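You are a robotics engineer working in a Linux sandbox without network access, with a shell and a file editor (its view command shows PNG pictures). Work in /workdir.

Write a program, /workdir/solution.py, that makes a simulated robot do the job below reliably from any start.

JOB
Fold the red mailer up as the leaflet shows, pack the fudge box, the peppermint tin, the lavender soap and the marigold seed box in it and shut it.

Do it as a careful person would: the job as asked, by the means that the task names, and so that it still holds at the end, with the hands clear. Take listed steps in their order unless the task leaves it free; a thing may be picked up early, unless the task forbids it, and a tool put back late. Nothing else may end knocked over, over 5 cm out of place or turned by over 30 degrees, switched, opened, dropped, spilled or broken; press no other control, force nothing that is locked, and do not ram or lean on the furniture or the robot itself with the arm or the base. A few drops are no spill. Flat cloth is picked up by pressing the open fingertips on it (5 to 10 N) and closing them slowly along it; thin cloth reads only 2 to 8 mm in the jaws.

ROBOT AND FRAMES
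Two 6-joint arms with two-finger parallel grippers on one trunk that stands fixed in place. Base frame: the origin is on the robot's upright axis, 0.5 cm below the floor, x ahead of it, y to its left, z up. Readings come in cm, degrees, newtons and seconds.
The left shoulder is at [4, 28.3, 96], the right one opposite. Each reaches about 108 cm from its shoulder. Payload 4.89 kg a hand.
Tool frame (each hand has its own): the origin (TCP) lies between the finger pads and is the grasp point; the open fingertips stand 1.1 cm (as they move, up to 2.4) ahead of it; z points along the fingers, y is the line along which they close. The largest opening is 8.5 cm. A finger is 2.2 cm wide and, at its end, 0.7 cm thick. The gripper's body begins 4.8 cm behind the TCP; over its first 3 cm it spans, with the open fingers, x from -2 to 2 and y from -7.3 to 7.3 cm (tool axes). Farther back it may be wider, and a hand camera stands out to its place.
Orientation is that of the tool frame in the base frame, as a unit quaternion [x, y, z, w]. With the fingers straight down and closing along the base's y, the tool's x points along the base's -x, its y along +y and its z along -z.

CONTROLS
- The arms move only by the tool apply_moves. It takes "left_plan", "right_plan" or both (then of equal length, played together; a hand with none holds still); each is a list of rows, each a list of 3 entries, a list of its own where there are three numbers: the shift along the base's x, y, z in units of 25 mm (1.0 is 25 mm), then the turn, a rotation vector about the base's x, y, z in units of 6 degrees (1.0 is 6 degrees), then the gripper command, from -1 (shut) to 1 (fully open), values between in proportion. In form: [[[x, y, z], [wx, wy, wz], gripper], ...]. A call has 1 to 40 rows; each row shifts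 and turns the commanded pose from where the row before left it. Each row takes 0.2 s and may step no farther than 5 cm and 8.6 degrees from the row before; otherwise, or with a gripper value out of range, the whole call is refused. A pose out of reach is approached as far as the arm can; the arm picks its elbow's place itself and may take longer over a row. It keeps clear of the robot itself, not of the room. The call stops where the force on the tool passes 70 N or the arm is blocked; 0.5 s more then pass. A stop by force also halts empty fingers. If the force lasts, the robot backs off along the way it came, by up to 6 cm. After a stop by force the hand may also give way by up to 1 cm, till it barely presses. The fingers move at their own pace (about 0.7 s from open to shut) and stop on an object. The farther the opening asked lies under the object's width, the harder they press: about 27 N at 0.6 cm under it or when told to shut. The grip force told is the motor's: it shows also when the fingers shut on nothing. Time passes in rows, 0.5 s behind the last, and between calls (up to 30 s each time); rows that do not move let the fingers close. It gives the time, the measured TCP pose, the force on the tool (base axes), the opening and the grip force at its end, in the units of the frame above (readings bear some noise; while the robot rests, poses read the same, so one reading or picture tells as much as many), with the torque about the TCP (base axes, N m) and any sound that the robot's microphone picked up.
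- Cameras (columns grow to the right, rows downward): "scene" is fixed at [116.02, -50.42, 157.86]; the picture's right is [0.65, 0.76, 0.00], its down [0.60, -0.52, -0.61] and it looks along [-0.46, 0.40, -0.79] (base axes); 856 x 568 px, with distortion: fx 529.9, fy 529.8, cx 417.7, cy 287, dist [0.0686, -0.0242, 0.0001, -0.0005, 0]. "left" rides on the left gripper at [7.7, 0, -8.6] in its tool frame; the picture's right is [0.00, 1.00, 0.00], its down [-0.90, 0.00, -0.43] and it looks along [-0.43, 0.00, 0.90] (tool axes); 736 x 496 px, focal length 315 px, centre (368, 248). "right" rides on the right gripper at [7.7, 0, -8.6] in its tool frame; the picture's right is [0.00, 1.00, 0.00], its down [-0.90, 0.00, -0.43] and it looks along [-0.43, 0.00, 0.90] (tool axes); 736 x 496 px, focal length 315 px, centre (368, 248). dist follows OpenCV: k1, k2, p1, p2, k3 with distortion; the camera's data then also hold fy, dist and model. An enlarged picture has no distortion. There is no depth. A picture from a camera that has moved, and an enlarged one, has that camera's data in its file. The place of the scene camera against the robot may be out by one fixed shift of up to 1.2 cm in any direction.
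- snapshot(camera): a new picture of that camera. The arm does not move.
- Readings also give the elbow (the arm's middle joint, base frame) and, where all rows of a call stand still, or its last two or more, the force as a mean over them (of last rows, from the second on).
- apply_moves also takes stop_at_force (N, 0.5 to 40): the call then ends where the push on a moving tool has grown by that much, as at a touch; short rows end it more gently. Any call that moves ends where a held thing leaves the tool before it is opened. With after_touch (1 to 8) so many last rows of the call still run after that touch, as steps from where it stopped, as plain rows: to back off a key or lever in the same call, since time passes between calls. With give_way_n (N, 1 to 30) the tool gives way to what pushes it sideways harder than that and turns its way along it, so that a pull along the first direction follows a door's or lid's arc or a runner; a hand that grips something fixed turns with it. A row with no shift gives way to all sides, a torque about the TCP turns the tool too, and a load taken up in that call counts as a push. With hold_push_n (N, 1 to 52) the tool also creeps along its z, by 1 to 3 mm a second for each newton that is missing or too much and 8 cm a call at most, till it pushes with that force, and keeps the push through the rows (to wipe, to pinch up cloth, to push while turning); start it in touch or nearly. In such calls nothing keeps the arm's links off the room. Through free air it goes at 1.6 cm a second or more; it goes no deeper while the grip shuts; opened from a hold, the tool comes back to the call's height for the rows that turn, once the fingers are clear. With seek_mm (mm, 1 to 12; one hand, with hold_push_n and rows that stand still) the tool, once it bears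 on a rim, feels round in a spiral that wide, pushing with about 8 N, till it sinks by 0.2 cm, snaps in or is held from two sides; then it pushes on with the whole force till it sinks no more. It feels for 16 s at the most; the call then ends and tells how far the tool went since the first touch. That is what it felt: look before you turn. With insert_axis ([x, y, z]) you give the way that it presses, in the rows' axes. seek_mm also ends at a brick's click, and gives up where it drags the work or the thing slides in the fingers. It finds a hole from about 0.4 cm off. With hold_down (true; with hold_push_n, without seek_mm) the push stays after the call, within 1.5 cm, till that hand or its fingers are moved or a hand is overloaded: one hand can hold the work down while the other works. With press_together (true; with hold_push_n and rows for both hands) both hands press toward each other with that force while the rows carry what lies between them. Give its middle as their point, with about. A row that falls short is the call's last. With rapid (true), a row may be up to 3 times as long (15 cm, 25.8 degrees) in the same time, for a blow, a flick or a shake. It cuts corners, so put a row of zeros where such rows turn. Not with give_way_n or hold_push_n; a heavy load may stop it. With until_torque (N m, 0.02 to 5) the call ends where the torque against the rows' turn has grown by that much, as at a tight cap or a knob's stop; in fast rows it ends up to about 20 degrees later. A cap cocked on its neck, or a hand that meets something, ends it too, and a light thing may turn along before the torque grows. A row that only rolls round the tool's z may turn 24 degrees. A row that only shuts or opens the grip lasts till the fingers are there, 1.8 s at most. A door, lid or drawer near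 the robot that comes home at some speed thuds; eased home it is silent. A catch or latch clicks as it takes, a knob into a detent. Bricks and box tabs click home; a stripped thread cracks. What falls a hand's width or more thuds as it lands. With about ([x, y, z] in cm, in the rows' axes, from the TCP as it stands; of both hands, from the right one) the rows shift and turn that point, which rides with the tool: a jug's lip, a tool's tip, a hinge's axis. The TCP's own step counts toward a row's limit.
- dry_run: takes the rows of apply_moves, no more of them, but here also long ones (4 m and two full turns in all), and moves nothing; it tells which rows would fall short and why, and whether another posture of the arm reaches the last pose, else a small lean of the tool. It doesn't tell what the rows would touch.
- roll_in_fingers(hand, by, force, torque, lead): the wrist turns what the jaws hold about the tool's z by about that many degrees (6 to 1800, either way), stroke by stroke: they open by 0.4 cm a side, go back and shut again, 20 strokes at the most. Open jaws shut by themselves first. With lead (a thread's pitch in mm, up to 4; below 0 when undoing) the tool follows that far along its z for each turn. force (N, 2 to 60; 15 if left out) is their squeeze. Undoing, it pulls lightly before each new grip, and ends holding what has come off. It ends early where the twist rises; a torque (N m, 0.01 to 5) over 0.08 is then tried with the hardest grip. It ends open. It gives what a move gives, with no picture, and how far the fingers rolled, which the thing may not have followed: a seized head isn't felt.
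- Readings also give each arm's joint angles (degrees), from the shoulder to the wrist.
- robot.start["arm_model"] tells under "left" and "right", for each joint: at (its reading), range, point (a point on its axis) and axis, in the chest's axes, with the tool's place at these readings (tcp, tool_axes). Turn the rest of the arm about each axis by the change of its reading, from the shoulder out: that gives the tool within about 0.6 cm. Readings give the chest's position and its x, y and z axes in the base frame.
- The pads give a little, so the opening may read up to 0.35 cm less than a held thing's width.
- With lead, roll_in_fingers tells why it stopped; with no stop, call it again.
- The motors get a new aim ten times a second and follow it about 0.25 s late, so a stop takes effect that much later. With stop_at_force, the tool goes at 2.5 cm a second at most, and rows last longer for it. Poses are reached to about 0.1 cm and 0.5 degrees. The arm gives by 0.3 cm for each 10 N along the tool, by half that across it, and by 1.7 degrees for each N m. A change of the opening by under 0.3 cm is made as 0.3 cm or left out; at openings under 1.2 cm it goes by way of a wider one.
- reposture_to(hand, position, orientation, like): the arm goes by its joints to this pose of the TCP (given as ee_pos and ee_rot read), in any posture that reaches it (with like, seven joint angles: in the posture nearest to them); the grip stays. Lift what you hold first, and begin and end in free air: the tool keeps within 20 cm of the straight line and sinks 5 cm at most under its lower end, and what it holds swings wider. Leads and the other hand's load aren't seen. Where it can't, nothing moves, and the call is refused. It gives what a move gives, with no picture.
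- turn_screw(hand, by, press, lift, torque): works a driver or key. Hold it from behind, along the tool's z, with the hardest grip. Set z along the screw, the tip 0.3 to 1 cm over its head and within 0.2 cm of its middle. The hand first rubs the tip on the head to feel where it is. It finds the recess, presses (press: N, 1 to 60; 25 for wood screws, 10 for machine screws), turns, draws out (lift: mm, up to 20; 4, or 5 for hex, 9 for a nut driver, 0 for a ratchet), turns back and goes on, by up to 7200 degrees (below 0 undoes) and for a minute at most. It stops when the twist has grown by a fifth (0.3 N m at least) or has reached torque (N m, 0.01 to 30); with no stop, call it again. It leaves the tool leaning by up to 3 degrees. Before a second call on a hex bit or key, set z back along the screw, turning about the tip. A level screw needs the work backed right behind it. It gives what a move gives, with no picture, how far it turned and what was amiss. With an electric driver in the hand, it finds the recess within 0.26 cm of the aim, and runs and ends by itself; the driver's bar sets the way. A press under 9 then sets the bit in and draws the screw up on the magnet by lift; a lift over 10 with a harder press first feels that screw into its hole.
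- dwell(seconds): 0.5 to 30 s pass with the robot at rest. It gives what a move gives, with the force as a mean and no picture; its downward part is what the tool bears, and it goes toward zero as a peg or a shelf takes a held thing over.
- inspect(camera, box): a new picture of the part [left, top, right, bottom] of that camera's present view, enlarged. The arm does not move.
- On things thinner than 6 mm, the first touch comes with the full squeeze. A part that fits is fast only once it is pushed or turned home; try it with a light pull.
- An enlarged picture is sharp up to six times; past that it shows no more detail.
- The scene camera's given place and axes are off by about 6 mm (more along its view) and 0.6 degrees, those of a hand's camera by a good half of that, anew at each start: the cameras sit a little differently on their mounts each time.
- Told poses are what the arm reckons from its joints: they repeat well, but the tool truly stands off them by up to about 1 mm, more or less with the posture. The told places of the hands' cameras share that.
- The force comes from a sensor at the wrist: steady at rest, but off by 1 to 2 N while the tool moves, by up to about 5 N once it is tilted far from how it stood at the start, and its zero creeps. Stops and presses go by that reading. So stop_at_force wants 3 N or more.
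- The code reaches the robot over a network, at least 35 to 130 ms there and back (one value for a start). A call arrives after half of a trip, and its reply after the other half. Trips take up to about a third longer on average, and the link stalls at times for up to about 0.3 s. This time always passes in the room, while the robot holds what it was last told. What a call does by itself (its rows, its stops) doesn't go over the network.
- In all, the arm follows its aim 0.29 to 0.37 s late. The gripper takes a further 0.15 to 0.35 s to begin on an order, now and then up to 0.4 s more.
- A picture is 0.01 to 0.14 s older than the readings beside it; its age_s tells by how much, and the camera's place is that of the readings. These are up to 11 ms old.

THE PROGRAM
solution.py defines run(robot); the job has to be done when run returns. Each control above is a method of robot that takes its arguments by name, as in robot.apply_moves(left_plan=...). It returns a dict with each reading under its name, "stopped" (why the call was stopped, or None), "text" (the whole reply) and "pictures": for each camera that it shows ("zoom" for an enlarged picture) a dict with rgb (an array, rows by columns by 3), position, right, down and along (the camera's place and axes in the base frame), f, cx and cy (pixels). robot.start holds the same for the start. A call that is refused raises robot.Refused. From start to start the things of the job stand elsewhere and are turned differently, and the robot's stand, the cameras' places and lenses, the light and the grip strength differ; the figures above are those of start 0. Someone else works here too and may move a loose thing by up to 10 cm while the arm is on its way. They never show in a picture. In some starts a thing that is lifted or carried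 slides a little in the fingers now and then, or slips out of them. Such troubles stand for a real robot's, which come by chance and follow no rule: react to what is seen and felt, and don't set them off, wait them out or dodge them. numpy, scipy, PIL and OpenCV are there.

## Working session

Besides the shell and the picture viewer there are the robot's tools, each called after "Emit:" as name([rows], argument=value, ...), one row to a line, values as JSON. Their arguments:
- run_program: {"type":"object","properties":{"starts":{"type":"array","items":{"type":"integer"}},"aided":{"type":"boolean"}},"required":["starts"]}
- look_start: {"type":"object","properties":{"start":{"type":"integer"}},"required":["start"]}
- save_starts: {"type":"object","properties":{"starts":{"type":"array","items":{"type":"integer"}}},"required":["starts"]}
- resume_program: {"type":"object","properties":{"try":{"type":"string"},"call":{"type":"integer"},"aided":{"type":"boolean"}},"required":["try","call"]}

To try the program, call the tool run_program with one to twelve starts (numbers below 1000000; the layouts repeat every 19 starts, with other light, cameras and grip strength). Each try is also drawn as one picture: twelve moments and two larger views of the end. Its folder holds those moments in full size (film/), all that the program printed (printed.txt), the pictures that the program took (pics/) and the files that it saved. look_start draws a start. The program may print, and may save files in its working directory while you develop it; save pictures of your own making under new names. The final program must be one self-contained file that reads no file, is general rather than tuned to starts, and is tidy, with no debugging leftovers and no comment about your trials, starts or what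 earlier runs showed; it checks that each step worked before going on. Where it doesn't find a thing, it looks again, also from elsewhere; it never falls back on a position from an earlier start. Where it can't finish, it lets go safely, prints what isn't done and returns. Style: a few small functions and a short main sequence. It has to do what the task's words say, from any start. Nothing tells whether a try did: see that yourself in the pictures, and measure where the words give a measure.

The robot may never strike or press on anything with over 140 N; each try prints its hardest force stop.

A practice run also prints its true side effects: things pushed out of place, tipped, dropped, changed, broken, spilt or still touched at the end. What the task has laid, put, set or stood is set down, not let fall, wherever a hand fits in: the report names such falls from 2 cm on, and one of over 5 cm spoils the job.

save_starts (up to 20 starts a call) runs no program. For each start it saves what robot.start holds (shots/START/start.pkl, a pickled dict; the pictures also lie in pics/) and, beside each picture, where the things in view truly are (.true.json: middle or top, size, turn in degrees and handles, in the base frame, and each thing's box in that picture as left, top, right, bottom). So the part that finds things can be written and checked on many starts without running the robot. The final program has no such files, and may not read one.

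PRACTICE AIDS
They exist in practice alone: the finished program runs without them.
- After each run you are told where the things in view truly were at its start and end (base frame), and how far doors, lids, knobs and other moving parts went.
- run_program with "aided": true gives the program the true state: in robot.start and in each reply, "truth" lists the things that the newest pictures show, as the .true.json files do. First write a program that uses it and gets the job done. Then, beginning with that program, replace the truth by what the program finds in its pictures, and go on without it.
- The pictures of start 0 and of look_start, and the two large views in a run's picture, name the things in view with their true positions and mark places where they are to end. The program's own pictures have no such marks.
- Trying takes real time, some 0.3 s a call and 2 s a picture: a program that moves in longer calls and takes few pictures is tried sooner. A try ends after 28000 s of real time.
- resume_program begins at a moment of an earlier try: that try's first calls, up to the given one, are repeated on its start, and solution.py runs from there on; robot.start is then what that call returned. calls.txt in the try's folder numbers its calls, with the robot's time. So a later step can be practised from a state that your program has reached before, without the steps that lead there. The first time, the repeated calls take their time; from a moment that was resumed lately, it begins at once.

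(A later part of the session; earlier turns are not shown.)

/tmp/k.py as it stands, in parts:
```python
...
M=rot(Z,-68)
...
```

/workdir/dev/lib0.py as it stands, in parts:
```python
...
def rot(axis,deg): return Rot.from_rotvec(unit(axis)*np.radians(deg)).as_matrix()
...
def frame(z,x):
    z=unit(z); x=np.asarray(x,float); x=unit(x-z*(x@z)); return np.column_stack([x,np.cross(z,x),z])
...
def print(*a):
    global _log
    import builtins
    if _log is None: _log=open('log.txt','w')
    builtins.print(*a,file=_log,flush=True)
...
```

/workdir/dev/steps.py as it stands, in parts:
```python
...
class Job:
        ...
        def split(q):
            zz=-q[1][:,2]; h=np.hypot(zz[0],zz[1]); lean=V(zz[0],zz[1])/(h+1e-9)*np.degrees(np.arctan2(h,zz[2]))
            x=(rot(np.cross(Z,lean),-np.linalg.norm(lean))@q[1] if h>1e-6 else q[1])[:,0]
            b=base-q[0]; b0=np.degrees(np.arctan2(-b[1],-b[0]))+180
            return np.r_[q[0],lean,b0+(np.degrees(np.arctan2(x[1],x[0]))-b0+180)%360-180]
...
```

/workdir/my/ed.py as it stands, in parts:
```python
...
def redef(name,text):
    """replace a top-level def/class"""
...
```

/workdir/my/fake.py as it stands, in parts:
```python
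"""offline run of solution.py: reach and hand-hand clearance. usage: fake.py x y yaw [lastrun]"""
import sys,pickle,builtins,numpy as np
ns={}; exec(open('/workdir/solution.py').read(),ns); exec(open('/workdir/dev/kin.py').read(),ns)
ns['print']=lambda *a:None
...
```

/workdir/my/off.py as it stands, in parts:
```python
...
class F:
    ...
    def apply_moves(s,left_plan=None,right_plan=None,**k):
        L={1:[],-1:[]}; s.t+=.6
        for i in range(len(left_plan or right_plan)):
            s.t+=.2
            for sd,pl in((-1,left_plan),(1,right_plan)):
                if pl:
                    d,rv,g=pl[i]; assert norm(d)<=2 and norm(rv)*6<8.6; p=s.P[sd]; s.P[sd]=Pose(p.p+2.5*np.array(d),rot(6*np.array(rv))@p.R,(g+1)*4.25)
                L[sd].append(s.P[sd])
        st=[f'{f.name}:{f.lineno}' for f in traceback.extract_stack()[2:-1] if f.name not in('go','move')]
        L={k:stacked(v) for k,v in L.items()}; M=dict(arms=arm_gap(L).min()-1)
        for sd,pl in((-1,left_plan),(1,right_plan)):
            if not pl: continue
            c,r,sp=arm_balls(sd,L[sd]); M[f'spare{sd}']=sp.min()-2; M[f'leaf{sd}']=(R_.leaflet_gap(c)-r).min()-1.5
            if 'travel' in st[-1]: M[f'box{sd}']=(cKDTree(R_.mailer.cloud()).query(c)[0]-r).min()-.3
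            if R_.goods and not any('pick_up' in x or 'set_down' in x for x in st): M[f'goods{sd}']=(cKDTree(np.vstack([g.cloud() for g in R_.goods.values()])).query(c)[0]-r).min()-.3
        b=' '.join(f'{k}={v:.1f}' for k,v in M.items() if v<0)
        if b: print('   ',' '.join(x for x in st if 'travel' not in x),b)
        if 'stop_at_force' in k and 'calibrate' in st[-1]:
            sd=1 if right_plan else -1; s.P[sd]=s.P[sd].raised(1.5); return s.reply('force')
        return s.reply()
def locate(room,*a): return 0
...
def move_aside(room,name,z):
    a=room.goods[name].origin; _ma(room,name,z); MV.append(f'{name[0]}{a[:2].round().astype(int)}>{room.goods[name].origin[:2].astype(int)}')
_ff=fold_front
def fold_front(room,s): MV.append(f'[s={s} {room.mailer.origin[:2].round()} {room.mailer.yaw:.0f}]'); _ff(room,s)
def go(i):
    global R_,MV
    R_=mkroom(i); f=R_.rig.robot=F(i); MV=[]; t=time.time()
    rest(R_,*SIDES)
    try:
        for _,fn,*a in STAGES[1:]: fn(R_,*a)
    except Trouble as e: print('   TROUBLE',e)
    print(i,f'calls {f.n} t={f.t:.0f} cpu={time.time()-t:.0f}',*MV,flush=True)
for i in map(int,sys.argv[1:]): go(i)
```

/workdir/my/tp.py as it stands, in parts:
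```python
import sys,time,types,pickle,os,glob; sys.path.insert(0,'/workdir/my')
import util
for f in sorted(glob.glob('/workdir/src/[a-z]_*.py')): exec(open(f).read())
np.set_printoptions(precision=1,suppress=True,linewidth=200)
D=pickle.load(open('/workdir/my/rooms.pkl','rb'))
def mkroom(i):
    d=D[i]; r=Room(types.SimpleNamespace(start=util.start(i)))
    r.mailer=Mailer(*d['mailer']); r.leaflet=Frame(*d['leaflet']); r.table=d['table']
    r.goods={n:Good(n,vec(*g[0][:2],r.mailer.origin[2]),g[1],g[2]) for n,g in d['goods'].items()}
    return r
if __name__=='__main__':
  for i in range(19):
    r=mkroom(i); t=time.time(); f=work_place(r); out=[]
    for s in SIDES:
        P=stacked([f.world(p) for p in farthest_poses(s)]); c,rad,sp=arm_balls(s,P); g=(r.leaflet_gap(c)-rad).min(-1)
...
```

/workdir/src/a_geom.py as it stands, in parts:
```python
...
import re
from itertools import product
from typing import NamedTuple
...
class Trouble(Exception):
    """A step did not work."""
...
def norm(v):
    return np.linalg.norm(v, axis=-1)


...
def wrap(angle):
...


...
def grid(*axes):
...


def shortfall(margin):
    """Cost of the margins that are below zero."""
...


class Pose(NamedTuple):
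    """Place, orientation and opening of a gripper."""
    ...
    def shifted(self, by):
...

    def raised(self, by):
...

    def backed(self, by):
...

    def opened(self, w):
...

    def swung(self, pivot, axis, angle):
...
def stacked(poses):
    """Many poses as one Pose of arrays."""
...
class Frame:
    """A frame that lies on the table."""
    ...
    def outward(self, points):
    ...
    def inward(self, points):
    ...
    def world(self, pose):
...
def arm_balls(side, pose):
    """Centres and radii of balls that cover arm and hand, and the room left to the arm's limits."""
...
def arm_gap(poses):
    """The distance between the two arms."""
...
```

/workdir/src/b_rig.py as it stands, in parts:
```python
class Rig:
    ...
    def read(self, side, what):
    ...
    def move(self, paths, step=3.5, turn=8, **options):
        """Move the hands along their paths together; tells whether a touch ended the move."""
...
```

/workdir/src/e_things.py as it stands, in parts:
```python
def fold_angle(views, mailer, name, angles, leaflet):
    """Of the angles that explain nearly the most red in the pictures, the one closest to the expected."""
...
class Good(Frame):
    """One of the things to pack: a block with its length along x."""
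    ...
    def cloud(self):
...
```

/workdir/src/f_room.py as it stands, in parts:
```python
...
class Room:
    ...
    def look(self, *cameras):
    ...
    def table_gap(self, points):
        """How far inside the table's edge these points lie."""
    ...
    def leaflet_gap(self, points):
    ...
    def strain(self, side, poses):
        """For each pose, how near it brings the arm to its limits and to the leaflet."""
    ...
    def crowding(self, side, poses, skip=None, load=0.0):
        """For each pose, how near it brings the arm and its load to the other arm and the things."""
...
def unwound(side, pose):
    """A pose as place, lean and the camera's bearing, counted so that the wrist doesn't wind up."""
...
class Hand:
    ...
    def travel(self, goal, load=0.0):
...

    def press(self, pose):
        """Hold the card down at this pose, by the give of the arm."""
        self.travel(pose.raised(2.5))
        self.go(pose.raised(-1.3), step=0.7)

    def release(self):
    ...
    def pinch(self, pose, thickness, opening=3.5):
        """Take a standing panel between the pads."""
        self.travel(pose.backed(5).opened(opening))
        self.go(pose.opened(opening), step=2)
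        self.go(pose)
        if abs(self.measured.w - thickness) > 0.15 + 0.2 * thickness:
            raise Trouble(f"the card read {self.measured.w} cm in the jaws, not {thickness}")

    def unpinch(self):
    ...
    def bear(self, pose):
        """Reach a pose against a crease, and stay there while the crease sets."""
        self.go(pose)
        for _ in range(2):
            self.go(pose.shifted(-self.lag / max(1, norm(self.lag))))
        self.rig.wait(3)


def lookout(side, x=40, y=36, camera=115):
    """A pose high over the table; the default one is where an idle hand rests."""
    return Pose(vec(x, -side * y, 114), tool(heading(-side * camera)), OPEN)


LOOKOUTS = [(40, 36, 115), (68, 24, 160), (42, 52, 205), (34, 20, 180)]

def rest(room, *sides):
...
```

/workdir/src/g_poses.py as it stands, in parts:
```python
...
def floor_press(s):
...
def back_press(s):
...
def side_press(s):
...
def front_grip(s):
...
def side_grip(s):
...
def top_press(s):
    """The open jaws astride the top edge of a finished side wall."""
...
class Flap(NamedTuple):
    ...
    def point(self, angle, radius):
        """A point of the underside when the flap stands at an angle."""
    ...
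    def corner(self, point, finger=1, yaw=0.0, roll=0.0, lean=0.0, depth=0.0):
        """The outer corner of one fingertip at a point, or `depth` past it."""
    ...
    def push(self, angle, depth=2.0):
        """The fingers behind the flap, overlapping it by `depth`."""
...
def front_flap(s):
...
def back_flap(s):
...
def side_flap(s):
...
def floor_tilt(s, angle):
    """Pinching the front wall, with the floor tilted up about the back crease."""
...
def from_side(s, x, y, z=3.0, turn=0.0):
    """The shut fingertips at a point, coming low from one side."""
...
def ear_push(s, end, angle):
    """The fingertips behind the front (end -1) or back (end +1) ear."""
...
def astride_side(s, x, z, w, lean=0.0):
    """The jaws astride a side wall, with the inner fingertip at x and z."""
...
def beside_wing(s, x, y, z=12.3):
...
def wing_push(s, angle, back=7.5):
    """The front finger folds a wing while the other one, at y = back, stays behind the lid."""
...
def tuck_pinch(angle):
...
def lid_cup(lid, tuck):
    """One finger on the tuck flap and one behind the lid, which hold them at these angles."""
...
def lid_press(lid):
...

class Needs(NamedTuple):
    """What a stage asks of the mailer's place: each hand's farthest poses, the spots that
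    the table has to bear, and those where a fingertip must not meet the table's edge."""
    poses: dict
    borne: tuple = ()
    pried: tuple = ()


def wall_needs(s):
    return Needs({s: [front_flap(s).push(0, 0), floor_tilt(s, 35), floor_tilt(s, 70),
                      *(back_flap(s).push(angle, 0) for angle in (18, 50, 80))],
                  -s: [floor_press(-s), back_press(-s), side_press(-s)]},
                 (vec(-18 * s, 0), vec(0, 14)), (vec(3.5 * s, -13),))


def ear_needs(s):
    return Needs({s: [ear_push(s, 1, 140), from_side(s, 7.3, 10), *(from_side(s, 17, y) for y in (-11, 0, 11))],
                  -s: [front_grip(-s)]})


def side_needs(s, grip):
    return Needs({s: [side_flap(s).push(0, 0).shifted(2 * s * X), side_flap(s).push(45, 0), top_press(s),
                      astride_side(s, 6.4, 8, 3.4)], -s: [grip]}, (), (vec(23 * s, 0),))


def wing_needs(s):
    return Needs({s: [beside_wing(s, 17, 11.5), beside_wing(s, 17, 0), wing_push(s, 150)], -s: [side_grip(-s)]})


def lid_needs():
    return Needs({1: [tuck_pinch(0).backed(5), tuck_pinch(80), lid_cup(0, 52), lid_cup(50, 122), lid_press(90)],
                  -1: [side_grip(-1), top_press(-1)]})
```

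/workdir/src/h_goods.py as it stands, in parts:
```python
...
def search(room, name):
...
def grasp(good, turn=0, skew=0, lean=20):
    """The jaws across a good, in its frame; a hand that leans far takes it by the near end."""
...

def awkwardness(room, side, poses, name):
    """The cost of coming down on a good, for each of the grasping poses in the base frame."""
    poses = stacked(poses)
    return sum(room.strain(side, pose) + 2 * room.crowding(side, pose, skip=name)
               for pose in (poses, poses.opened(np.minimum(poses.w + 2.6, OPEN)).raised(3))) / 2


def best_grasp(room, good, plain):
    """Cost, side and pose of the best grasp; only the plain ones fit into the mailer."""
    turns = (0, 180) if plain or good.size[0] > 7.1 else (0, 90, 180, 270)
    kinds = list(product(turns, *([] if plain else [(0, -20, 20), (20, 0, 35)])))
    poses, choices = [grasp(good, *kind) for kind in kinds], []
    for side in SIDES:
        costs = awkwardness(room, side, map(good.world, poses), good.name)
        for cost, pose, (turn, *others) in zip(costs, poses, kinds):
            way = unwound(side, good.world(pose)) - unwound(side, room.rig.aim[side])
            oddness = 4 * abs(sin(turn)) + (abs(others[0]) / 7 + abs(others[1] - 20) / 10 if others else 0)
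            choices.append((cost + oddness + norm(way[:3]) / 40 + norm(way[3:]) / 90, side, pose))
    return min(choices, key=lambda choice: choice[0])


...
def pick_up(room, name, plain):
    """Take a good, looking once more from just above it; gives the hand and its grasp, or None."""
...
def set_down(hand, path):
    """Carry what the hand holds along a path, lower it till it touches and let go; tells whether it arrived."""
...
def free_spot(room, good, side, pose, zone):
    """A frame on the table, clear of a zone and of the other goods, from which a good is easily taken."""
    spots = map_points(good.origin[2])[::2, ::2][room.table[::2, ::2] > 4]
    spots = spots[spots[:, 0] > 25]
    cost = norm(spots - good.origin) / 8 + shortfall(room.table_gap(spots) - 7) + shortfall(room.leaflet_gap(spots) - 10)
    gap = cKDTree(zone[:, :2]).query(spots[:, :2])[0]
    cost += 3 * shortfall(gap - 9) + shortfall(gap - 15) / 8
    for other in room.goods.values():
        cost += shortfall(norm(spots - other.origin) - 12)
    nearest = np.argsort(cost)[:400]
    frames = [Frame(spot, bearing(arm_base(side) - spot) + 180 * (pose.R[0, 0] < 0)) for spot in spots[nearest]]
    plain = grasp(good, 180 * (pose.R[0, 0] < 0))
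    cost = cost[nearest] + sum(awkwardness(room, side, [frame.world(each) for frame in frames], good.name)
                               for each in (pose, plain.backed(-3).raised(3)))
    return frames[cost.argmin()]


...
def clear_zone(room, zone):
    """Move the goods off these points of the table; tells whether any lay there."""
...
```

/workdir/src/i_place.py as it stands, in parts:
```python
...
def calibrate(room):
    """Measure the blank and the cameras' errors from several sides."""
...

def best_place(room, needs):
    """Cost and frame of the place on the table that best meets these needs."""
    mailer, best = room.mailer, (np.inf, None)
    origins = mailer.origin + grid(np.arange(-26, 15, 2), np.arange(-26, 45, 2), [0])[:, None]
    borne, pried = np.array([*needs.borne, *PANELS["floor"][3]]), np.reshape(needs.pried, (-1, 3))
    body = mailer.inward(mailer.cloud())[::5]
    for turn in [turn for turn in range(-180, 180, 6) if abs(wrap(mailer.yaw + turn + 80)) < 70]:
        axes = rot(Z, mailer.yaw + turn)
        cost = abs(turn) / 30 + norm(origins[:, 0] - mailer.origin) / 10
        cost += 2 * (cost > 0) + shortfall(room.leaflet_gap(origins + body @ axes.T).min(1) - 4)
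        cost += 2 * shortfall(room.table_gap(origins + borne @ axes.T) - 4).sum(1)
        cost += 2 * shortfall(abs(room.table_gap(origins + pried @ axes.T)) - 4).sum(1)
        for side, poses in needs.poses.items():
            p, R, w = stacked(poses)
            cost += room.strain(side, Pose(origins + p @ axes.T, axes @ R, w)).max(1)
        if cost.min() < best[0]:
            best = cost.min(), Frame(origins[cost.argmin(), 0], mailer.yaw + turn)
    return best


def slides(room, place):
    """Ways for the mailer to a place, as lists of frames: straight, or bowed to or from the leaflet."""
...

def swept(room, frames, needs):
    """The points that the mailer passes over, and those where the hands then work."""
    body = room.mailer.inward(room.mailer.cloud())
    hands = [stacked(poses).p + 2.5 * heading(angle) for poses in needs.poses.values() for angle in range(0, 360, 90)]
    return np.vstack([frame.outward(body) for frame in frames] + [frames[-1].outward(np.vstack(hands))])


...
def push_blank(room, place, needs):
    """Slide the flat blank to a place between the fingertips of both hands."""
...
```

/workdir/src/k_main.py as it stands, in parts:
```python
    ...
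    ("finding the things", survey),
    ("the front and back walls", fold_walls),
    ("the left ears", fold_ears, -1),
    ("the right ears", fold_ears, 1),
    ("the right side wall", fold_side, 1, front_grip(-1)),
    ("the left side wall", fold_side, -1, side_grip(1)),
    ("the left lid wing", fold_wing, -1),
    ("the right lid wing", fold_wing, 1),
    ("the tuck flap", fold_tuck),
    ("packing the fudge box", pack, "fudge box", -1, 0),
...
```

```bash
cd /workdir && python3 - <<'E'
import sys; sys.path.insert(0,'my'); from ed import *
for n in 'Needs wall_needs ear_needs side_needs wing_needs lid_needs'.split(): redef(n,'')
s=open('src/g_poses.py').read()
s+='''# ---------------------------------------------------------------- strokes of the working hand

def pry(hand, flap, squeeze):
    """Lift a flat flap by the friction of one fingertip on its edge, and slip the other one under it."""
    def at_edge(out, z, finger=1, yaw=13, roll=0):
        return flap.corner(flap.point(0, flap.length + out) + z * Z, finger, yaw, roll)

    hand.approach(at_edge(1.2, 6))
    hand.go(at_edge(1, 1))
    lag, force = hand.lag, hand.force
    hand.go(at_edge(0.8, -0.25), step=0.4)
    if (hand.force - force)[2] > 1.5:
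        flap = flap._replace(hinge=flap.hinge + ((hand.lag - lag)[2] - 0.25) * Z)
    hand.go(at_edge(0.8, -0.03), at_edge(-0.4, -0.03), step=0.3)
    flap = flap._replace(hinge=flap.hinge + ((hand.lag - lag) @ flap.outward - 0.4) * flap.outward)
    hand.go(at_edge(-squeeze, -0.03), at_edge(-squeeze, 0.62, roll=14.3), step=0.6, turn=5)
    radius = flap.length - squeeze
    under = [flap.corner(flap.point(np.degrees(np.arcsin(z / radius)), radius), -1, -13 * (1 - part), 14.3 * (1 - part),
                         flap.lean * part, 0.55) for z, part in ((1, 0.3), (1.6, 0.7), (2.2, 1))]
    hand.go(at_edge(-squeeze, 0.62, 1, 0, 14.3), at_edge(-squeeze, -0.03, -1, -13, 14.3), *under, step=0.6, turn=5)
    hand.go(*(flap.corner(flap.point(angle, radius), lean=flap.lean, depth=0.55)
              for angle in range(10, 46, 5) if radius * sin(angle) > 2.4), step=2.5)
    return flap


def fold_front(hand):
    """Fold the front wall so far over that it springs back upright."""
    flap = pry(hand, front_flap(hand.side), 0.3)
    hand.go(flap.push(55, 1.2), *(flap.push(angle, 1.6) for angle in (70, 85, 100, 115, 128, 141)), step=1.5)
    hand.bear(flap.push(154, 1.5))
    hand.go(*(flap.push(angle, 1.6) for angle in (140, 120, 100, 80, 66)), flap.push(55, -5), step=2)


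def fold_back(hand):
    """Fold the back wall, with the lid as its lever, so far over that it springs back upright."""
    flap = back_flap(hand.side)
    hand.approach(flap.push(18, 0).shifted(2 * Y))
    hand.go(*(flap.push(angle, 1 + (angle > 60)) for angle in range(20, 111, 10)), step=4)
    hand.go(flap.push(120, 5), flap.push(130, 9), flap.push(134, 14), flap.push(136, 17.8), step=3)
    hand.bear(flap.push(154, 17.8))
    hand.go(flap.push(130, 17), flap.push(115, 9), *map(flap.push, (100, 90, 80, 70)), flap.push(70, -4), step=4)


def fold_ear(hand, end):
    s = hand.side
    gate, behind = from_side(s, 17, 0), ear_push(s, end, -58)
    hand.approach(gate.raised(2))
    hand.go(behind.shifted(4 * s * X), behind)
    hand.go(*(ear_push(s, end, angle) for angle in (-30, -5, 15, 35, 55, 75, 90, 105, 120, 140)), step=1.6)
    hand.wait(4)
    hand.go(*(ear_push(s, end, angle) for angle in (120, 105, 90, 75, 60, 45)), gate.raised(2), step=2)


def right_back(hand):
    """Push the back wall upright again, which its ear has pulled outwards."""
    s = hand.side
    hand.go(from_side(s, 17, 10), from_side(s, 7.3, 10))
    hand.go(from_side(s, 7.3, 6.8), step=1)
    hand.go(from_side(s, 7.3, 10), from_side(s, 17, 10), from_side(s, 17, 0, 7))


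def raise_side(hand):
    """Set a side's foot crease, so that its flap stands slanting."""
    flap = pry(hand, side_flap(hand.side), 0.22)
    hand.go(flap.push(55, 1), flap.push(65, 1.6), flap.push(75), flap.push(92), step=2)
    hand.wait(2)
    hand.go(*map(flap.push, (75, 60, 45, 35)), flap.push(35, -3), step=3)


def roll_side(hand):
    """Push a side upright, roll its inner half down over the ears and squeeze the two halves together."""
    def behind(angle, radius=11):
        return astride_side(s, HALF_WIDTH + 1.2 + radius * cos(angle), CARD / 2 + radius * sin(angle), 4.3, 15)

    s = hand.side
    hand.approach(behind(35, 15))
    hand.go(*map(behind, (35, 50, 65, 80, 90)), step=2)
    hand.go(*(astride_side(s, *at) for at in ((8.5, 11, 4.3, 15), (6.8, 9.5, 3.7, 20), (6.5, 8.2, 3.4, 20),
                                              (6.4, 7, 3.4, 15), (6.4, 5, 3.4, 5), (6.4, 1.5, 3.4))), step=0.8)
    hand.go(*(astride_side(s, x, 1.5, w) for x, w in ((7.5, 2.1), (8.3, 1.25), (9, 0))), step=0.3)
    hand.go(astride_side(s, 7.5, 1.5, 3))
    hand.go(astride_side(s, 7.5, 9, 3))


def seat_tabs(hand):
    pose = top_press(hand.side)
    hand.approach(pose.raised(2.5))
    hand.go(pose.raised(-1.3), step=0.7)
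    hand.go(pose.raised(1), pose.raised(4), step=0.8)


def fold_wing(hand):
    s = hand.side
    hand.approach(beside_wing(s, 17, 0))
    hand.go(beside_wing(s, 17, 11.5), beside_wing(s, 12, 11.5, 11.4))
    hand.go(*(wing_push(s, angle) for angle in (-15, 0, 20, 45, 70, 90)), step=1.2)
    hand.go(wing_push(s, 110, 7.3), wing_push(s, 125, 6.3), wing_push(s, 155, 5.85), step=0.6)
    hand.wait(3)
    hand.go(wing_push(s, 125, 6.5), wing_push(s, 105, 7.3), wing_push(s, 85), wing_push(s, 60), beside_wing(s, 17, 3),
            step=1.2)


def fold_tuck(hand):
    hand.approach(tuck_pinch(0).backed(5).opened(7))
    hand.go(tuck_pinch(0).opened(7))
    hand.go(tuck_pinch(0))
    hand.go(*map(tuck_pinch, np.linspace(0, 82, 13)))
    hand.wait(3)
    hand.go(*map(tuck_pinch, np.linspace(82, 48, 7)))
    hand.go(tuck_pinch(48).opened(3))
    hand.go(tuck_pinch(48).opened(3).backed(5))


def close_lid(hand):
    """Lower the lid with its tuck flap bent in behind the front wall, and press it home."""
    hand.approach(lid_cup(-8, 40).raised(5))
    hand.go(lid_cup(-8, 40), lid_cup(0, 52))
    hand.go(*(lid_cup(lid, 65) for lid in range(10, 51, 10)), step=1.5)
    hand.go(*(lid_cup(51, tuck) for tuck in (75, 85, 95, 105, 115, 122)), step=0.7, turn=4)
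    hand.go(lid_cup(61, 120), lid_cup(68, 113), step=0.7, turn=4)
    hand.go(lid_press(70), lid_press(70), turn=4)
    hand.go(lid_press(80), lid_press(90), lid_press(94), step=0.5)
    hand.wait(3)
    hand.go(lid_press(90).raised(1), step=0.3)
    hand.go(lid_press(90).raised(10))


class Rehearsal:
    """Stands in for a hand, and notes the poses of strokes without moving."""
    lag = force = np.zeros(3)

    def __init__(self, side, *strokes):
        self.side, self.poses = side, []
        for stroke in strokes:
            stroke(self)

    def go(self, *path, **_):
        self.poses += path

    approach = go

    def wait(self, seconds):
        pass


'''
open('src/g_poses.py','w').write(s)
rep("from itertools import product","from functools import partial\nfrom itertools import product")
rep('''    def press(self, pose):''','''    def approach(self, goal):
        """Travel to a pose near the mailer, and look where the mailer is now."""
        for _ in range(3):
            self.travel(goal)
            if locate(self.room) < 1.5:
                return
        raise Trouble("the mailer does not stay in its place")

    def wait(self, seconds):
        self.rig.wait(seconds)

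    def press(self, pose):''')
rep("        self.travel(pose.raised(2.5))\n","        self.approach(pose.raised(4))\n        self.go(pose.raised(1.2))\n")
rep("        self.travel(pose.backed(5).opened(opening))\n","        self.approach(pose.backed(6).opened(opening))\n")
rep("        self.rig.wait(3)\n","        self.wait(3)\n")
redef('best_place','''
class Needs(NamedTuple):
    """What a stage asks of the mailer's place.

    `work` lists a working hand's side and poses with the other hand's holding pose, if any.
    The table has to bear the spots in `borne`; its edge must not run through those in `pried`.
    """
    work: list
    borne: tuple = ()
    pried: tuple = ()


def work_cost(room, origins, axes, side, poses, hold):
    """The strain on the arms of one piece of work, for each of several places of the mailer."""
    placed = {k: Pose(origins + p @ axes.T, axes @ R, w)
              for k, each in ((side, poses), (-side, [hold])) if each[0] for p, R, w in [stacked(each)]}
    cost = sum(room.strain(k, each).max(1) for k, each in placed.items())
    return 2 * (cost + shortfall(arm_gap(placed).min(1) - 2.5) if hold else cost)


def best_place(room, needs):
    """Cost and frame of the place on the table that best meets these needs."""
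    mailer, best = room.mailer, (1000, room.mailer)
    borne, pried = np.array([*needs.borne, *PANELS["floor"][3]]), np.reshape(needs.pried, (-1, 3))
    body = mailer.inward(mailer.cloud())[::5]
    for turn in sorted((turn for turn in range(-180, 180, 6) if abs(wrap(mailer.yaw + turn + 85)) < 65), key=abs):
        origins = mailer.origin + grid(np.arange(-30, 19, 2), np.arange(-30, 49, 2), [0])[:, None]
        axes = rot(Z, mailer.yaw + turn)
        cost = abs(turn) / 30 + norm(origins[:, 0] - mailer.origin) / 10
        cost += 2 * (cost > 0) + (norm(origins[:, 0, :2] - [56, 0]) / 12) ** 2 + (wrap(mailer.yaw + turn + 60) / 30) ** 2
        cost += shortfall(room.leaflet_gap(origins + body @ axes.T).min(1) - 4)
        cost += 2 * shortfall(room.table_gap(origins + borne @ axes.T) - 4).sum(1)
        cost += 2 * shortfall(abs(room.table_gap(origins + pried @ axes.T)) - 4).sum(1)
        for work in needs.work:
            origins, cost = origins[cost < best[0]], cost[cost < best[0]]
            cost += work_cost(room, origins, axes, *work)
        if (cost < best[0]).any():
            best = cost.min(), Frame(origins[cost.argmin(), 0], mailer.yaw + turn)
    return best''')
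redef('swept','''
def swept(room, frames, needs):
    """The points that the mailer passes over, and those where the hands then come low."""
    body = room.mailer.inward(room.mailer.cloud())
    centres = np.vstack([arm_balls(side, stacked(map(frames[-1].world, poses)))[0] for side, poses, _ in needs.work])
    return np.vstack([frame.outward(body) for frame in frames] + [centres[centres[..., 2] < room.mailer.origin[2] + 5]])''')
redef('hold_at','''
def hold_at(room, needs):
    """Pinch a wall, slide the mailer to a place that meets the needs, and hold it down there."""
    side, _, grip = needs.work[0]
    holder, place = room.hand(-side), best_place(room, needs)[1]
    clear_zone(room, swept(room, next(slides(room, place)), needs))
    rest(room, side)
    holder.pinch(grip, CARD if abs(grip.p[0]) < 6 else 0.95)
    room.rig.move({-side: [frame.world(grip) for frame in next(slides(room, place))[::3]]}, step=2, turn=4)
    room.mailer.origin, room.mailer.yaw = place.origin, place.yaw
    holder.go(grip.raised(-0.6))
    return holder''')
rep("x=40, y=36, camera=115","x=38, y=46, camera=125"); rep("(40, 36, 115)","(38, 46, 125)")
redef('best_grasp','''
def best_grasp(room, good, plain):
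    """Awkwardness, side and pose of the best grasp; only the plain ones fit into the mailer."""
    turns = (0, 180) if plain or good.size[0] > 7.1 else (0, 90, 180, 270)
    kinds = list(product(turns, [0], [20]) if plain else product(turns, (0, -12, 12, -24, 24), (20, 0, 34, 44)))
    poses, choices = [grasp(good, *kind) for kind in kinds], []
    for side in SIDES:
        costs = awkwardness(room, side, map(good.world, poses), good.name)
        for cost, pose, (turn, skew, lean) in zip(costs, poses, kinds):
            way = unwound(side, good.world(pose)) - unwound(side, room.rig.aim[side])
            bother = 4 * abs(sin(turn)) + abs(skew) / 7 + abs(lean - 20) / 10 + norm(way[:3]) / 40 + norm(way[3:]) / 90
            choices.append((cost + bother, cost, side, pose))
    return min(choices, key=lambda choice: choice[0])[1:]''')
redef('awkwardness','''
def awkwardness(room, side, poses, name):
    """The cost of coming down on a good, for each of the grasping poses in the base frame."""
    poses = stacked(poses)
    return sum(room.strain(side, pose) + room.crowding(side, pose.opened(np.minimum(poses.w + 2.6, OPEN)), skip=name)
               for pose in (poses, poses.raised(6)))''')
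rep("(pose, plain.backed(-3).raised(3))","(pose, plain.shifted(-3 * plain.R[:, 0] * [1, 1, 0]))")
redef('pack','''
def way_in(good, s, layer):
    """The path of a hand that lays a good on the mailer's left or right stack."""
    slot = Frame(vec(3.3 * s, 0.5, CARD + 2 * layer), -90)
    pose = slot.world(grasp(good))
    if layer == 0:
        pose = pose.swung(slot.origin, Y, -10 * s).raised(0.35)
    entry = pose.shifted(-1.1 * Y).raised(WALL_TOP + 1.8 - slot.origin[2])
    return [entry.shifted(-8 * Y), entry, entry.raised(-3), pose]


def pack(room, name, s, layer):
    for _ in range(8):
        if best_grasp(room, room.goods[name], plain=True)[0] > 8:
            move_aside(room, name, room.mailer.cloud())
        elif taken := pick_up(room, name, plain=True):
            hand, path = room.hand(taken[0].side), way_in(room.goods.pop(name), s, layer)
            hand.travel(path[0].opened(hand.aim.w), load=6.5)
            locate(room)
            if set_down(hand, path):
                return
            search(room, name)
    raise Trouble(f"the {name} could not be packed")''')
rep('fold_wing, -1','wing_stage, -1'); rep('fold_wing, 1','wing_stage, 1'); rep('"the tuck flap", fold_tuck','"the tuck flap", tuck_stage')
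rep('fold_ears, ','ear_stage, ',2); rep('fold_side, ','side_stage, ',2); rep(', fold_walls)',', wall_stage)'); rep(', shut)',', lid_stage)')
E
cat > src/j_fold.py <<'E'
# ---------------------------------------------------------------- stages of the folding

def measure(room, expected, spread=(-90, 40)):
    """Note the angles of creases as the pictures show them."""
    room.mailer.angles.update(expected)
    views = room.look()
    for name, angle in expected.items():
        room.mailer.angles[name] = fold_angle(views, room.mailer, name, np.arange(angle + spread[0], angle + spread[1], 3),
                                              room.leaflet)


def work(side, hold, *strokes):
    """An entry for Needs.work, with only those poses that differ clearly."""
    poses = Rehearsal(side, *strokes).poses
    distinct = {(*np.round(pose.backed(24).p / 3), *np.round(4 * pose.R[:, 0])): pose for pose in poses}
    return side, list(distinct.values()), hold


def wall_needs(s):
    tilts = [floor_tilt(s, angle) for angle in (0, 35, 70)]
    return Needs([work(s, side_press(-s), fold_back), work(s, floor_press(-s), fold_front), (s, tilts, back_press(-s)),
                  (-s, [back_press(-s).raised(14)], tilts[1])],
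                 (vec(-18 * s, 0), vec(0, 14)), (vec(3.5 * s, -13),))


def crease_back(room, hand, holder):
    """Start the back crease by tilting the floor up, so that the lid comes off the table."""
    s = hand.side
    holder.press(back_press(-s))
    hand.pinch(floor_tilt(s, 0), CARD)
    hand.go(*(floor_tilt(s, angle) for angle in np.linspace(0, 70, 9)))
    hand.wait(2)
    hand.go(*(floor_tilt(s, angle) for angle in np.linspace(70, 36, 5)))
    holder.release()
    holder.go(back_press(-s).raised(14))
    hand.go(*(floor_tilt(s, angle) for angle in np.linspace(36, 0, 5)))
    measure(room, {"back": 36}, (-36, 30))
    holder.press(side_press(-s))
    hand.unpinch()


def wall_stage(room):
    places = {s: best_place(room, wall_needs(s)) for s in SIDES}
    s = min(SIDES, key=lambda side: places[side][0])
    push_blank(room, places[s][1], wall_needs(s))
    calibrate(room)
    hand, holder = room.hand(s), room.hand(-s)
    holder.press(floor_press(-s))
    fold_front(hand)
    holder.release()
    measure(room, {"front": 90})
    crease_back(room, hand, holder)
    fold_back(hand)
    measure(room, {"back": 90})
    holder.release()


def ear_stage(room, s):
    hand, strokes = room.hand(s), [partial(fold_ear, end=1), partial(fold_ear, end=-1), right_back]
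    holder = hold_at(room, Needs([work(s, front_grip(-s), *strokes)]))
    for stroke in strokes:
        stroke(hand)
    measure(room, {"back": 90, ("back ear", s): 81, ("front ear", s): 81})
    holder.unpinch()


def side_stage(room, s, grip):
    hand = room.hand(s)
    holder = hold_at(room, Needs([work(s, grip, raise_side, roll_side, seat_tabs)], pried=(vec(23 * s, 0),)))
    raise_side(hand)
    measure(room, {("outer", s): 51}, (-51, 30))
    roll_side(hand)
    room.mailer.angles.update({(name, s): 90 for name in ("outer", "top", "inner", "front ear", "back ear")})
    seat_tabs(hand)
    holder.unpinch()


def wing_stage(room, s):
    holder = hold_at(room, Needs([work(s, side_grip(-s), fold_wing)]))
    fold_wing(room.hand(s))
    measure(room, {("wing", s): 87})
    holder.unpinch()


def tuck_stage(room):
    packing = [pose for s in SIDES for pose in way_in(Good("any", vec(0, 0)), s, 0)]
    holder = hold_at(room, Needs([(1, packing[:1], side_grip(-1)), work(1, top_press(-1), fold_tuck, close_lid),
                                  (1, packing, None), (-1, packing, None)]))
    holder.unpinch()
    holder.press(top_press(-1))
    fold_tuck(room.hand(1))
    holder.release()
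    measure(room, {"tuck": 45}, (-45, 30))


def lid_stage(room):
    holder = room.hand(-1)
    rest(room, 1)
    holder.press(top_press(-1))
    close_lid(room.hand(1))
    holder.release()
    room.mailer.angles["tuck"] = 90
    measure(room, {"lid": 90}, (-90, 1))


E
python3 - <<'E'
s=open('/workdir/my/off.py').read()
s=s.replace('''        b=' '.join(f'{k}={v:.1f}' for k,v in M.items() if v<0)
        if b: print('   ',' '.join(x for x in st if 'travel' not in x),b)
''','''        for k_,v in M.items():
            key=([x for x in st if not x.startswith(('travel','approach','pry','bear','release','press','unpinch','pinch'))][-1].split(':')[0],k_)
            if v<s.bad.get(key,-.25): s.bad[key]=v
''').replace("'calibrate' in st[-1]","False")
s=s[:s.index('_ff=fold')]+'''def calibrate(room,_c=calibrate): MV.append(f'[{room.mailer.origin[:2].astype(int)} {room.mailer.yaw:.0f}]'); _c(room)
def crease_back(room,h,o,_c=crease_back): MV.append(f's={h.side}'); _c(room,h,o)
'''+s[s.index('def go(i)'):]
s=s.replace("*MV,flush=True)","*MV,*[f'{a}/{b}={v:.1f}' for (a,b),v in f.bad.items()],flush=True)")
open('/workdir/my/off.py','w').write(s)
E
export OMP_NUM_THREADS=1; time (python3 my/off.py 0 1 2 6 > /tmp/a 2>&1 & python3 my/off.py 9 10 13 14 >/tmp/b 2>&1; wait; cat /tmp/a /tmp/b)
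```

```text
Traceback (most recent call last):
  File "/workdir/my/off.py", line 57, in <module>
    for i in map(int,sys.argv[1:]): go(i)
                                    ~~^^^
  File "/workdir/my/off.py", line 54, in go
    for _,fn,*a in STAGES[1:]: fn(R_,*a)
                               ~~^^^^^^^
  File "/workdir/src/j_fold.py", line 43, in wall_stage
    places = {s: best_place(room, wall_needs(s)) for s in SIDES}
                                  ~~~~~~~~~~^^^
  File "/workdir/src/j_fold.py", line 21, in wall_needs
    return Needs([work(s, side_press(-s), fold_back), work(s, floor_press(-s), fold_front), (s, tilts, back_press(-s)),
                  ~~~~^^^^^^^^^^^^^^^^^^^^^^^^^^^^^^
  File "/workdir/src/j_fold.py", line 14, in work
    poses = Rehearsal(side, *strokes).poses
            ~~~~~~~~~^^^^^^^^^^^^^^^^
  File "/workdir/src/g_poses.py", line 259, in __init__
    stroke(self)
    ~~~~~~^^^^^^
  File "/workdir/src/g_poses.py", line 164, in fold_back
    hand.bear(flap.push(154, 17.8))
    ^^^^^^^^^
AttributeError: 'Rehearsal' object has no attribute 'bear'
Traceback (most recent call last):
  File "/workdir/my/off.py", line 57, in <module>
    for i in map(int,sys.argv[1:]): go(i)
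                                    ~~^^^
  File "/workdir/my/off.py", line 54, in go
    for _,fn,*a in STAGES[1:]: fn(R_,*a)
                               ~~^^^^^^^
  File "/workdir/src/j_fold.py", line 43, in wall_stage
    places = {s: best_place(room, wall_needs(s)) for s in SIDES}
                                  ~~~~~~~~~~^^^
  File "/workdir/src/j_fold.py", line 21, in wall_needs
    return Needs([work(s, side_press(-s), fold_back), work(s, floor_press(-s), fold_front), (s, tilts, back_press(-s)),
                  ~~~~^^^^^^^^^^^^^^^^^^^^^^^^^^^^^^
  File "/workdir/src/j_fold.py", line 14, in work
    poses = Rehearsal(side, *strokes).poses
            ~~~~~~~~~^^^^^^^^^^^^^^^^
  File "/workdir/src/g_poses.py", line 259, in __init__
    stroke(self)
    ~~~~~~^^^^^^
  File "/workdir/src/g_poses.py", line 164, in fold_back
    hand.bear(flap.push(154, 17.8))
    ^^^^^^^^^
AttributeError: 'Rehearsal' object has no attribute 'bear'
real	0m1.333s
user	0m2.263s
sys	0m0.103s
```

```bash
cd /workdir && sed -i 's/    approach = go/    approach = bear = go/' src/g_poses.py
export OMP_NUM_THREADS=1; time (python3 my/off.py 0 1 2 6 > /tmp/a 2>&1 & python3 my/off.py 9 10 13 14 >/tmp/b 2>&1; wait; tail -n 8 /tmp/a /tmp/b)
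```

```text
==> /tmp/a <==
0 calls 304 t=644 cpu=45 p[48 10]>[30  9] [[49 -9] -84] s=1 p[30  9]>[70  1] l[108 -23]>[ 88 -23] m[ 97 -14]>[ 94 -13]
1 calls 294 t=630 cpu=44 f[33  6]>[ 30 -11] p[ 44 -12]>[46 35] [[48  4] -82] s=-1 m[104  -4]>[92 -7]
2 calls 304 t=648 cpu=47 f[43 11]>[72 39] p[68 15]>[62 33] [[51  8] -79] s=-1 p[62 33]>[82 11] m[104 -39]>[ 98 -39]
6 calls 291 t=615 cpu=44 f[46  2]>[40 27] p[ 40 -15]>[30 23] [[47 -8] -78] s=1 l[97 -2]>[88 -1]

==> /tmp/b <==
9 calls 288 t=663 cpu=48 f[80  4]>[ 84 -77] p[76 -5]>[ 62 -75] [[ 70 -16] -33] s=-1 fold_front/arms=-8.5 fold_front/spare-1=-0.7 wall_stage/arms=-6.8 crease_back/arms=-8.2
10 calls 302 t=645 cpu=47 f[40 -1]>[30 -7] p[48 -8]>[30 33] l[90 -5]>[30 21] [[51  7] -83] s=-1 m[102  13]>[88 17]
13 calls 293 t=631 cpu=44 f[ 32 -17]>[44 29] p[41 -7]>[88 -3] [[46 -2] -87] s=-1 m[97  0]>[ 78 -15]
14 calls 282 t=625 cpu=46 f[ 46 -18]>[ 92 -47] p[ 57 -20]>[ 88 -69] [[ 45 -19] -114] s=1
real	3m6.838s
user	5m35.590s
sys	0m21.563s
```

```bash
cd /workdir && cat > my/wrap.py <<'E'

# ======== dev wrapper
import pickle as _pk, traceback as _tb, builtins as _bi, time as _tm, base64 as _b64, zlib as _zl
np.set_printoptions(precision=1, suppress=True, linewidth=200)
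_LOG = None
def _log(*a):
    global _LOG
    if _LOG is None: _LOG = open('log.txt', 'w')
    _bi.print(*a, file=_LOG, flush=True)
class _Px:
    def __init__(s, r): s.r = r; s.Refused = r.Refused; s.start = r.start; s.n = 0; s.T = {}; s.old = {}; s.t = 0; s.np = 0; s.see(r.start)
    def see(s, r):
        for t in r.get('truth', []): s.T[t['name'].replace('red mailer ', '')] = t
        s.t = r.get('time_s', s.t)
    def __getattr__(s, k):
        def f(**kw):
            r = getattr(s.r, k)(**kw); s.n += 1; s.see(r); s.np += k == 'snapshot'
            if r.get('stopped') and 'stop_at_force' not in kw: _log('  STOP', s.n, _where(), r['stopped'][:60])
            for l in r['text'].split('\n'):
                if l.startswith('heard'): _log('  ', s.n, _where(), l[:60])
            if k != 'snapshot':
                with open('trace.txt', 'a') as o:
                    m = _R.mailer or WORLD
                    _bi.print(s.n, _where(), *[f"{h[0]}{m.inward(np.array(r[h+'_ee_pos']))} F{(np.array(r[h+'_ft_force'])@m.axes).round().astype(int)} w{r[h+'_gripper_width']}" for h in ('left', 'right')], _err(), _ang('tr'), file=o)
            return r
        return f
def _where(): return '/'.join(f.name for f in _tb.extract_stack() if f.name[0] not in '_<' and f.name not in ('f', 'g', 'go', 'move', 'run') and f.filename == _where.__code__.co_filename)
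def _err():
    t = _P.T.get('red mailer'); m = _R.mailer
    if not t or not m: return ''
    return f"e{(10*m.inward(np.array(t['centre'])-.15*Z)).round().astype(int)} {wrap(t['yaw']-m.yaw):.0f}" + (f" tilt{t['tilt']}" if t['tilt'] else '')
def _ang(key):
    out = []; old = _P.old.setdefault(key, {})
    for n, t in sorted(_P.T.items()):
        if 'now' in t and abs(t['now'] - old.get(n, 0)) > 1.9: old[n] = t['now']; out.append(''.join(x[0] for x in n.split()) + '=' + str(round(t['now'])))
    return ' '.join(out)
def _hook(name, after):
    if name not in globals(): return
    fn = globals()[name]
    def g(*a, **k):
        r = fn(*a, **k); after(r, *a); return r
    globals()[name] = g
_N = [0]
def _good(r, room, views, name, *a):
    g = room.goods.get(name); t = _P.T.get(name)
    _log('  sight', f'p{_P.np}', name[:5], r, *([g.origin[:2], round(g.yaw)] if g else []), *([f"e{(10*g.inward(np.array(t['centre'])))[:2].round()} {(t['yaw']-g.yaw+90)%180-90:.0f} ds{g.size-t['size']} tilt{t['tilt']}"] if g and t else []))
_hook('fit_mailer', lambda r, *a: _N.__setitem__(0, r))
_hook('locate', lambda r, *a: _log('  loc', _P.n, f'p{_P.np}', _where().split('/', 1)[-1].replace('/approach',''), f'{r:.1f} n{_N[0]}', _err(), _ang('log')))
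_hook('measure', lambda r, room, e, *a: _log('  meas', _P.n, f'p{_P.np}', {k: round(room.mailer.angles[k]) for k in e}, _ang('log')))
_hook('sight', _good)
_hook('best_place', lambda r, *a: _log('  place', f'{r[0]:.0f}', r[1].origin[:2], round(r[1].yaw)))
_RESUME = None
_UPTO = 99
def _stage(k, title, fn):
    def g(room, *a):
        if room.mailer:
            _pk.dump(dict(k=k, n=_P.n, aim={s: tuple(p) for s, p in room.rig.aim.items()}, errors=room.errors, table=room.table.astype(np.float32), mailer=vars(room.mailer),
                          leaflet=vars(room.leaflet), goods={n: vars(g) for n, g in room.goods.items()}), open(f'state_{k}.pkl', 'wb'))
        _log(f'#{k} {title} call {_P.n} t={_P.t:.0f}'); fn(room, *a)
    return g
_Room = Room
def Room(robot):
    global _R
    _R = room = _Room(robot)
    if _RESUME:
        d = _RESUME; mk = lambda c, v: (o := c.__new__(c), o.__dict__.update(v))[0]
        room.rig.aim = {s: Pose(*p) for s, p in d['aim'].items()}; room.errors = d['errors']; room.table = d['table']
        room.mailer = mk(Mailer, d['mailer']); room.leaflet = mk(Frame, d['leaflet']); room.goods = {n: mk(Good, v) for n, v in d['goods'].items()}
        _P.n = d['n']
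    return room
_run = run
def run(robot):
    global _P, STAGES
    _P = _Px(robot)
    STAGES = [(t, _stage(k, t, fn), *a) for k, (t, fn, *a) in enumerate(STAGES)][(_RESUME or {}).get('k', 0):_UPTO]
    globals()['print'] = lambda *a: (_log('PRINT', *a), _bi.print(*a))
    try: _run(_P)
    except Exception as e: _log('EXC', repr(e), [f'{f.name}:{f.lineno}' for f in _tb.extract_tb(e.__traceback__)])
    _log('END', _P.n, f't={_P.t:.0f}', _ang('end'))
E
cat > my/build.py <<'E'
"""build.py [final] [upto=K] [resume=RUN:K]"""
import sys,glob,base64,zlib,pickle
o=dict(a.split('=') if '=' in a else (a,1) for a in sys.argv[1:])
s=''.join(open(f).read() for f in sorted(glob.glob('/workdir/src/[a-z]_*.py')))
if 'final' not in o:
    w=open('/workdir/my/wrap.py').read().replace('_UPTO = 99',f"_UPTO = {o.get('upto',99)}")
    if 'resume' in o:
        r,k=o['resume'].split(':'); f=glob.glob(f'/workdir/runs/{int(r):03d}_*/state_{k}.pkl')[0]; b=open(f,'rb').read()
        w=w.replace('_RESUME = None',f"_RESUME = _pk.loads(_zl.decompress(_b64.b64decode({base64.b64encode(zlib.compress(b))!r})))")
        print(f.split('/')[3],'call',pickle.loads(b)['n'])
    s+=w
compile(s,'solution.py','exec'); open('/workdir/solution.py','w').write(s); print(s.count('\n'),'lines')
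E
python3 my/build.py
```

```text
1619 lines
```

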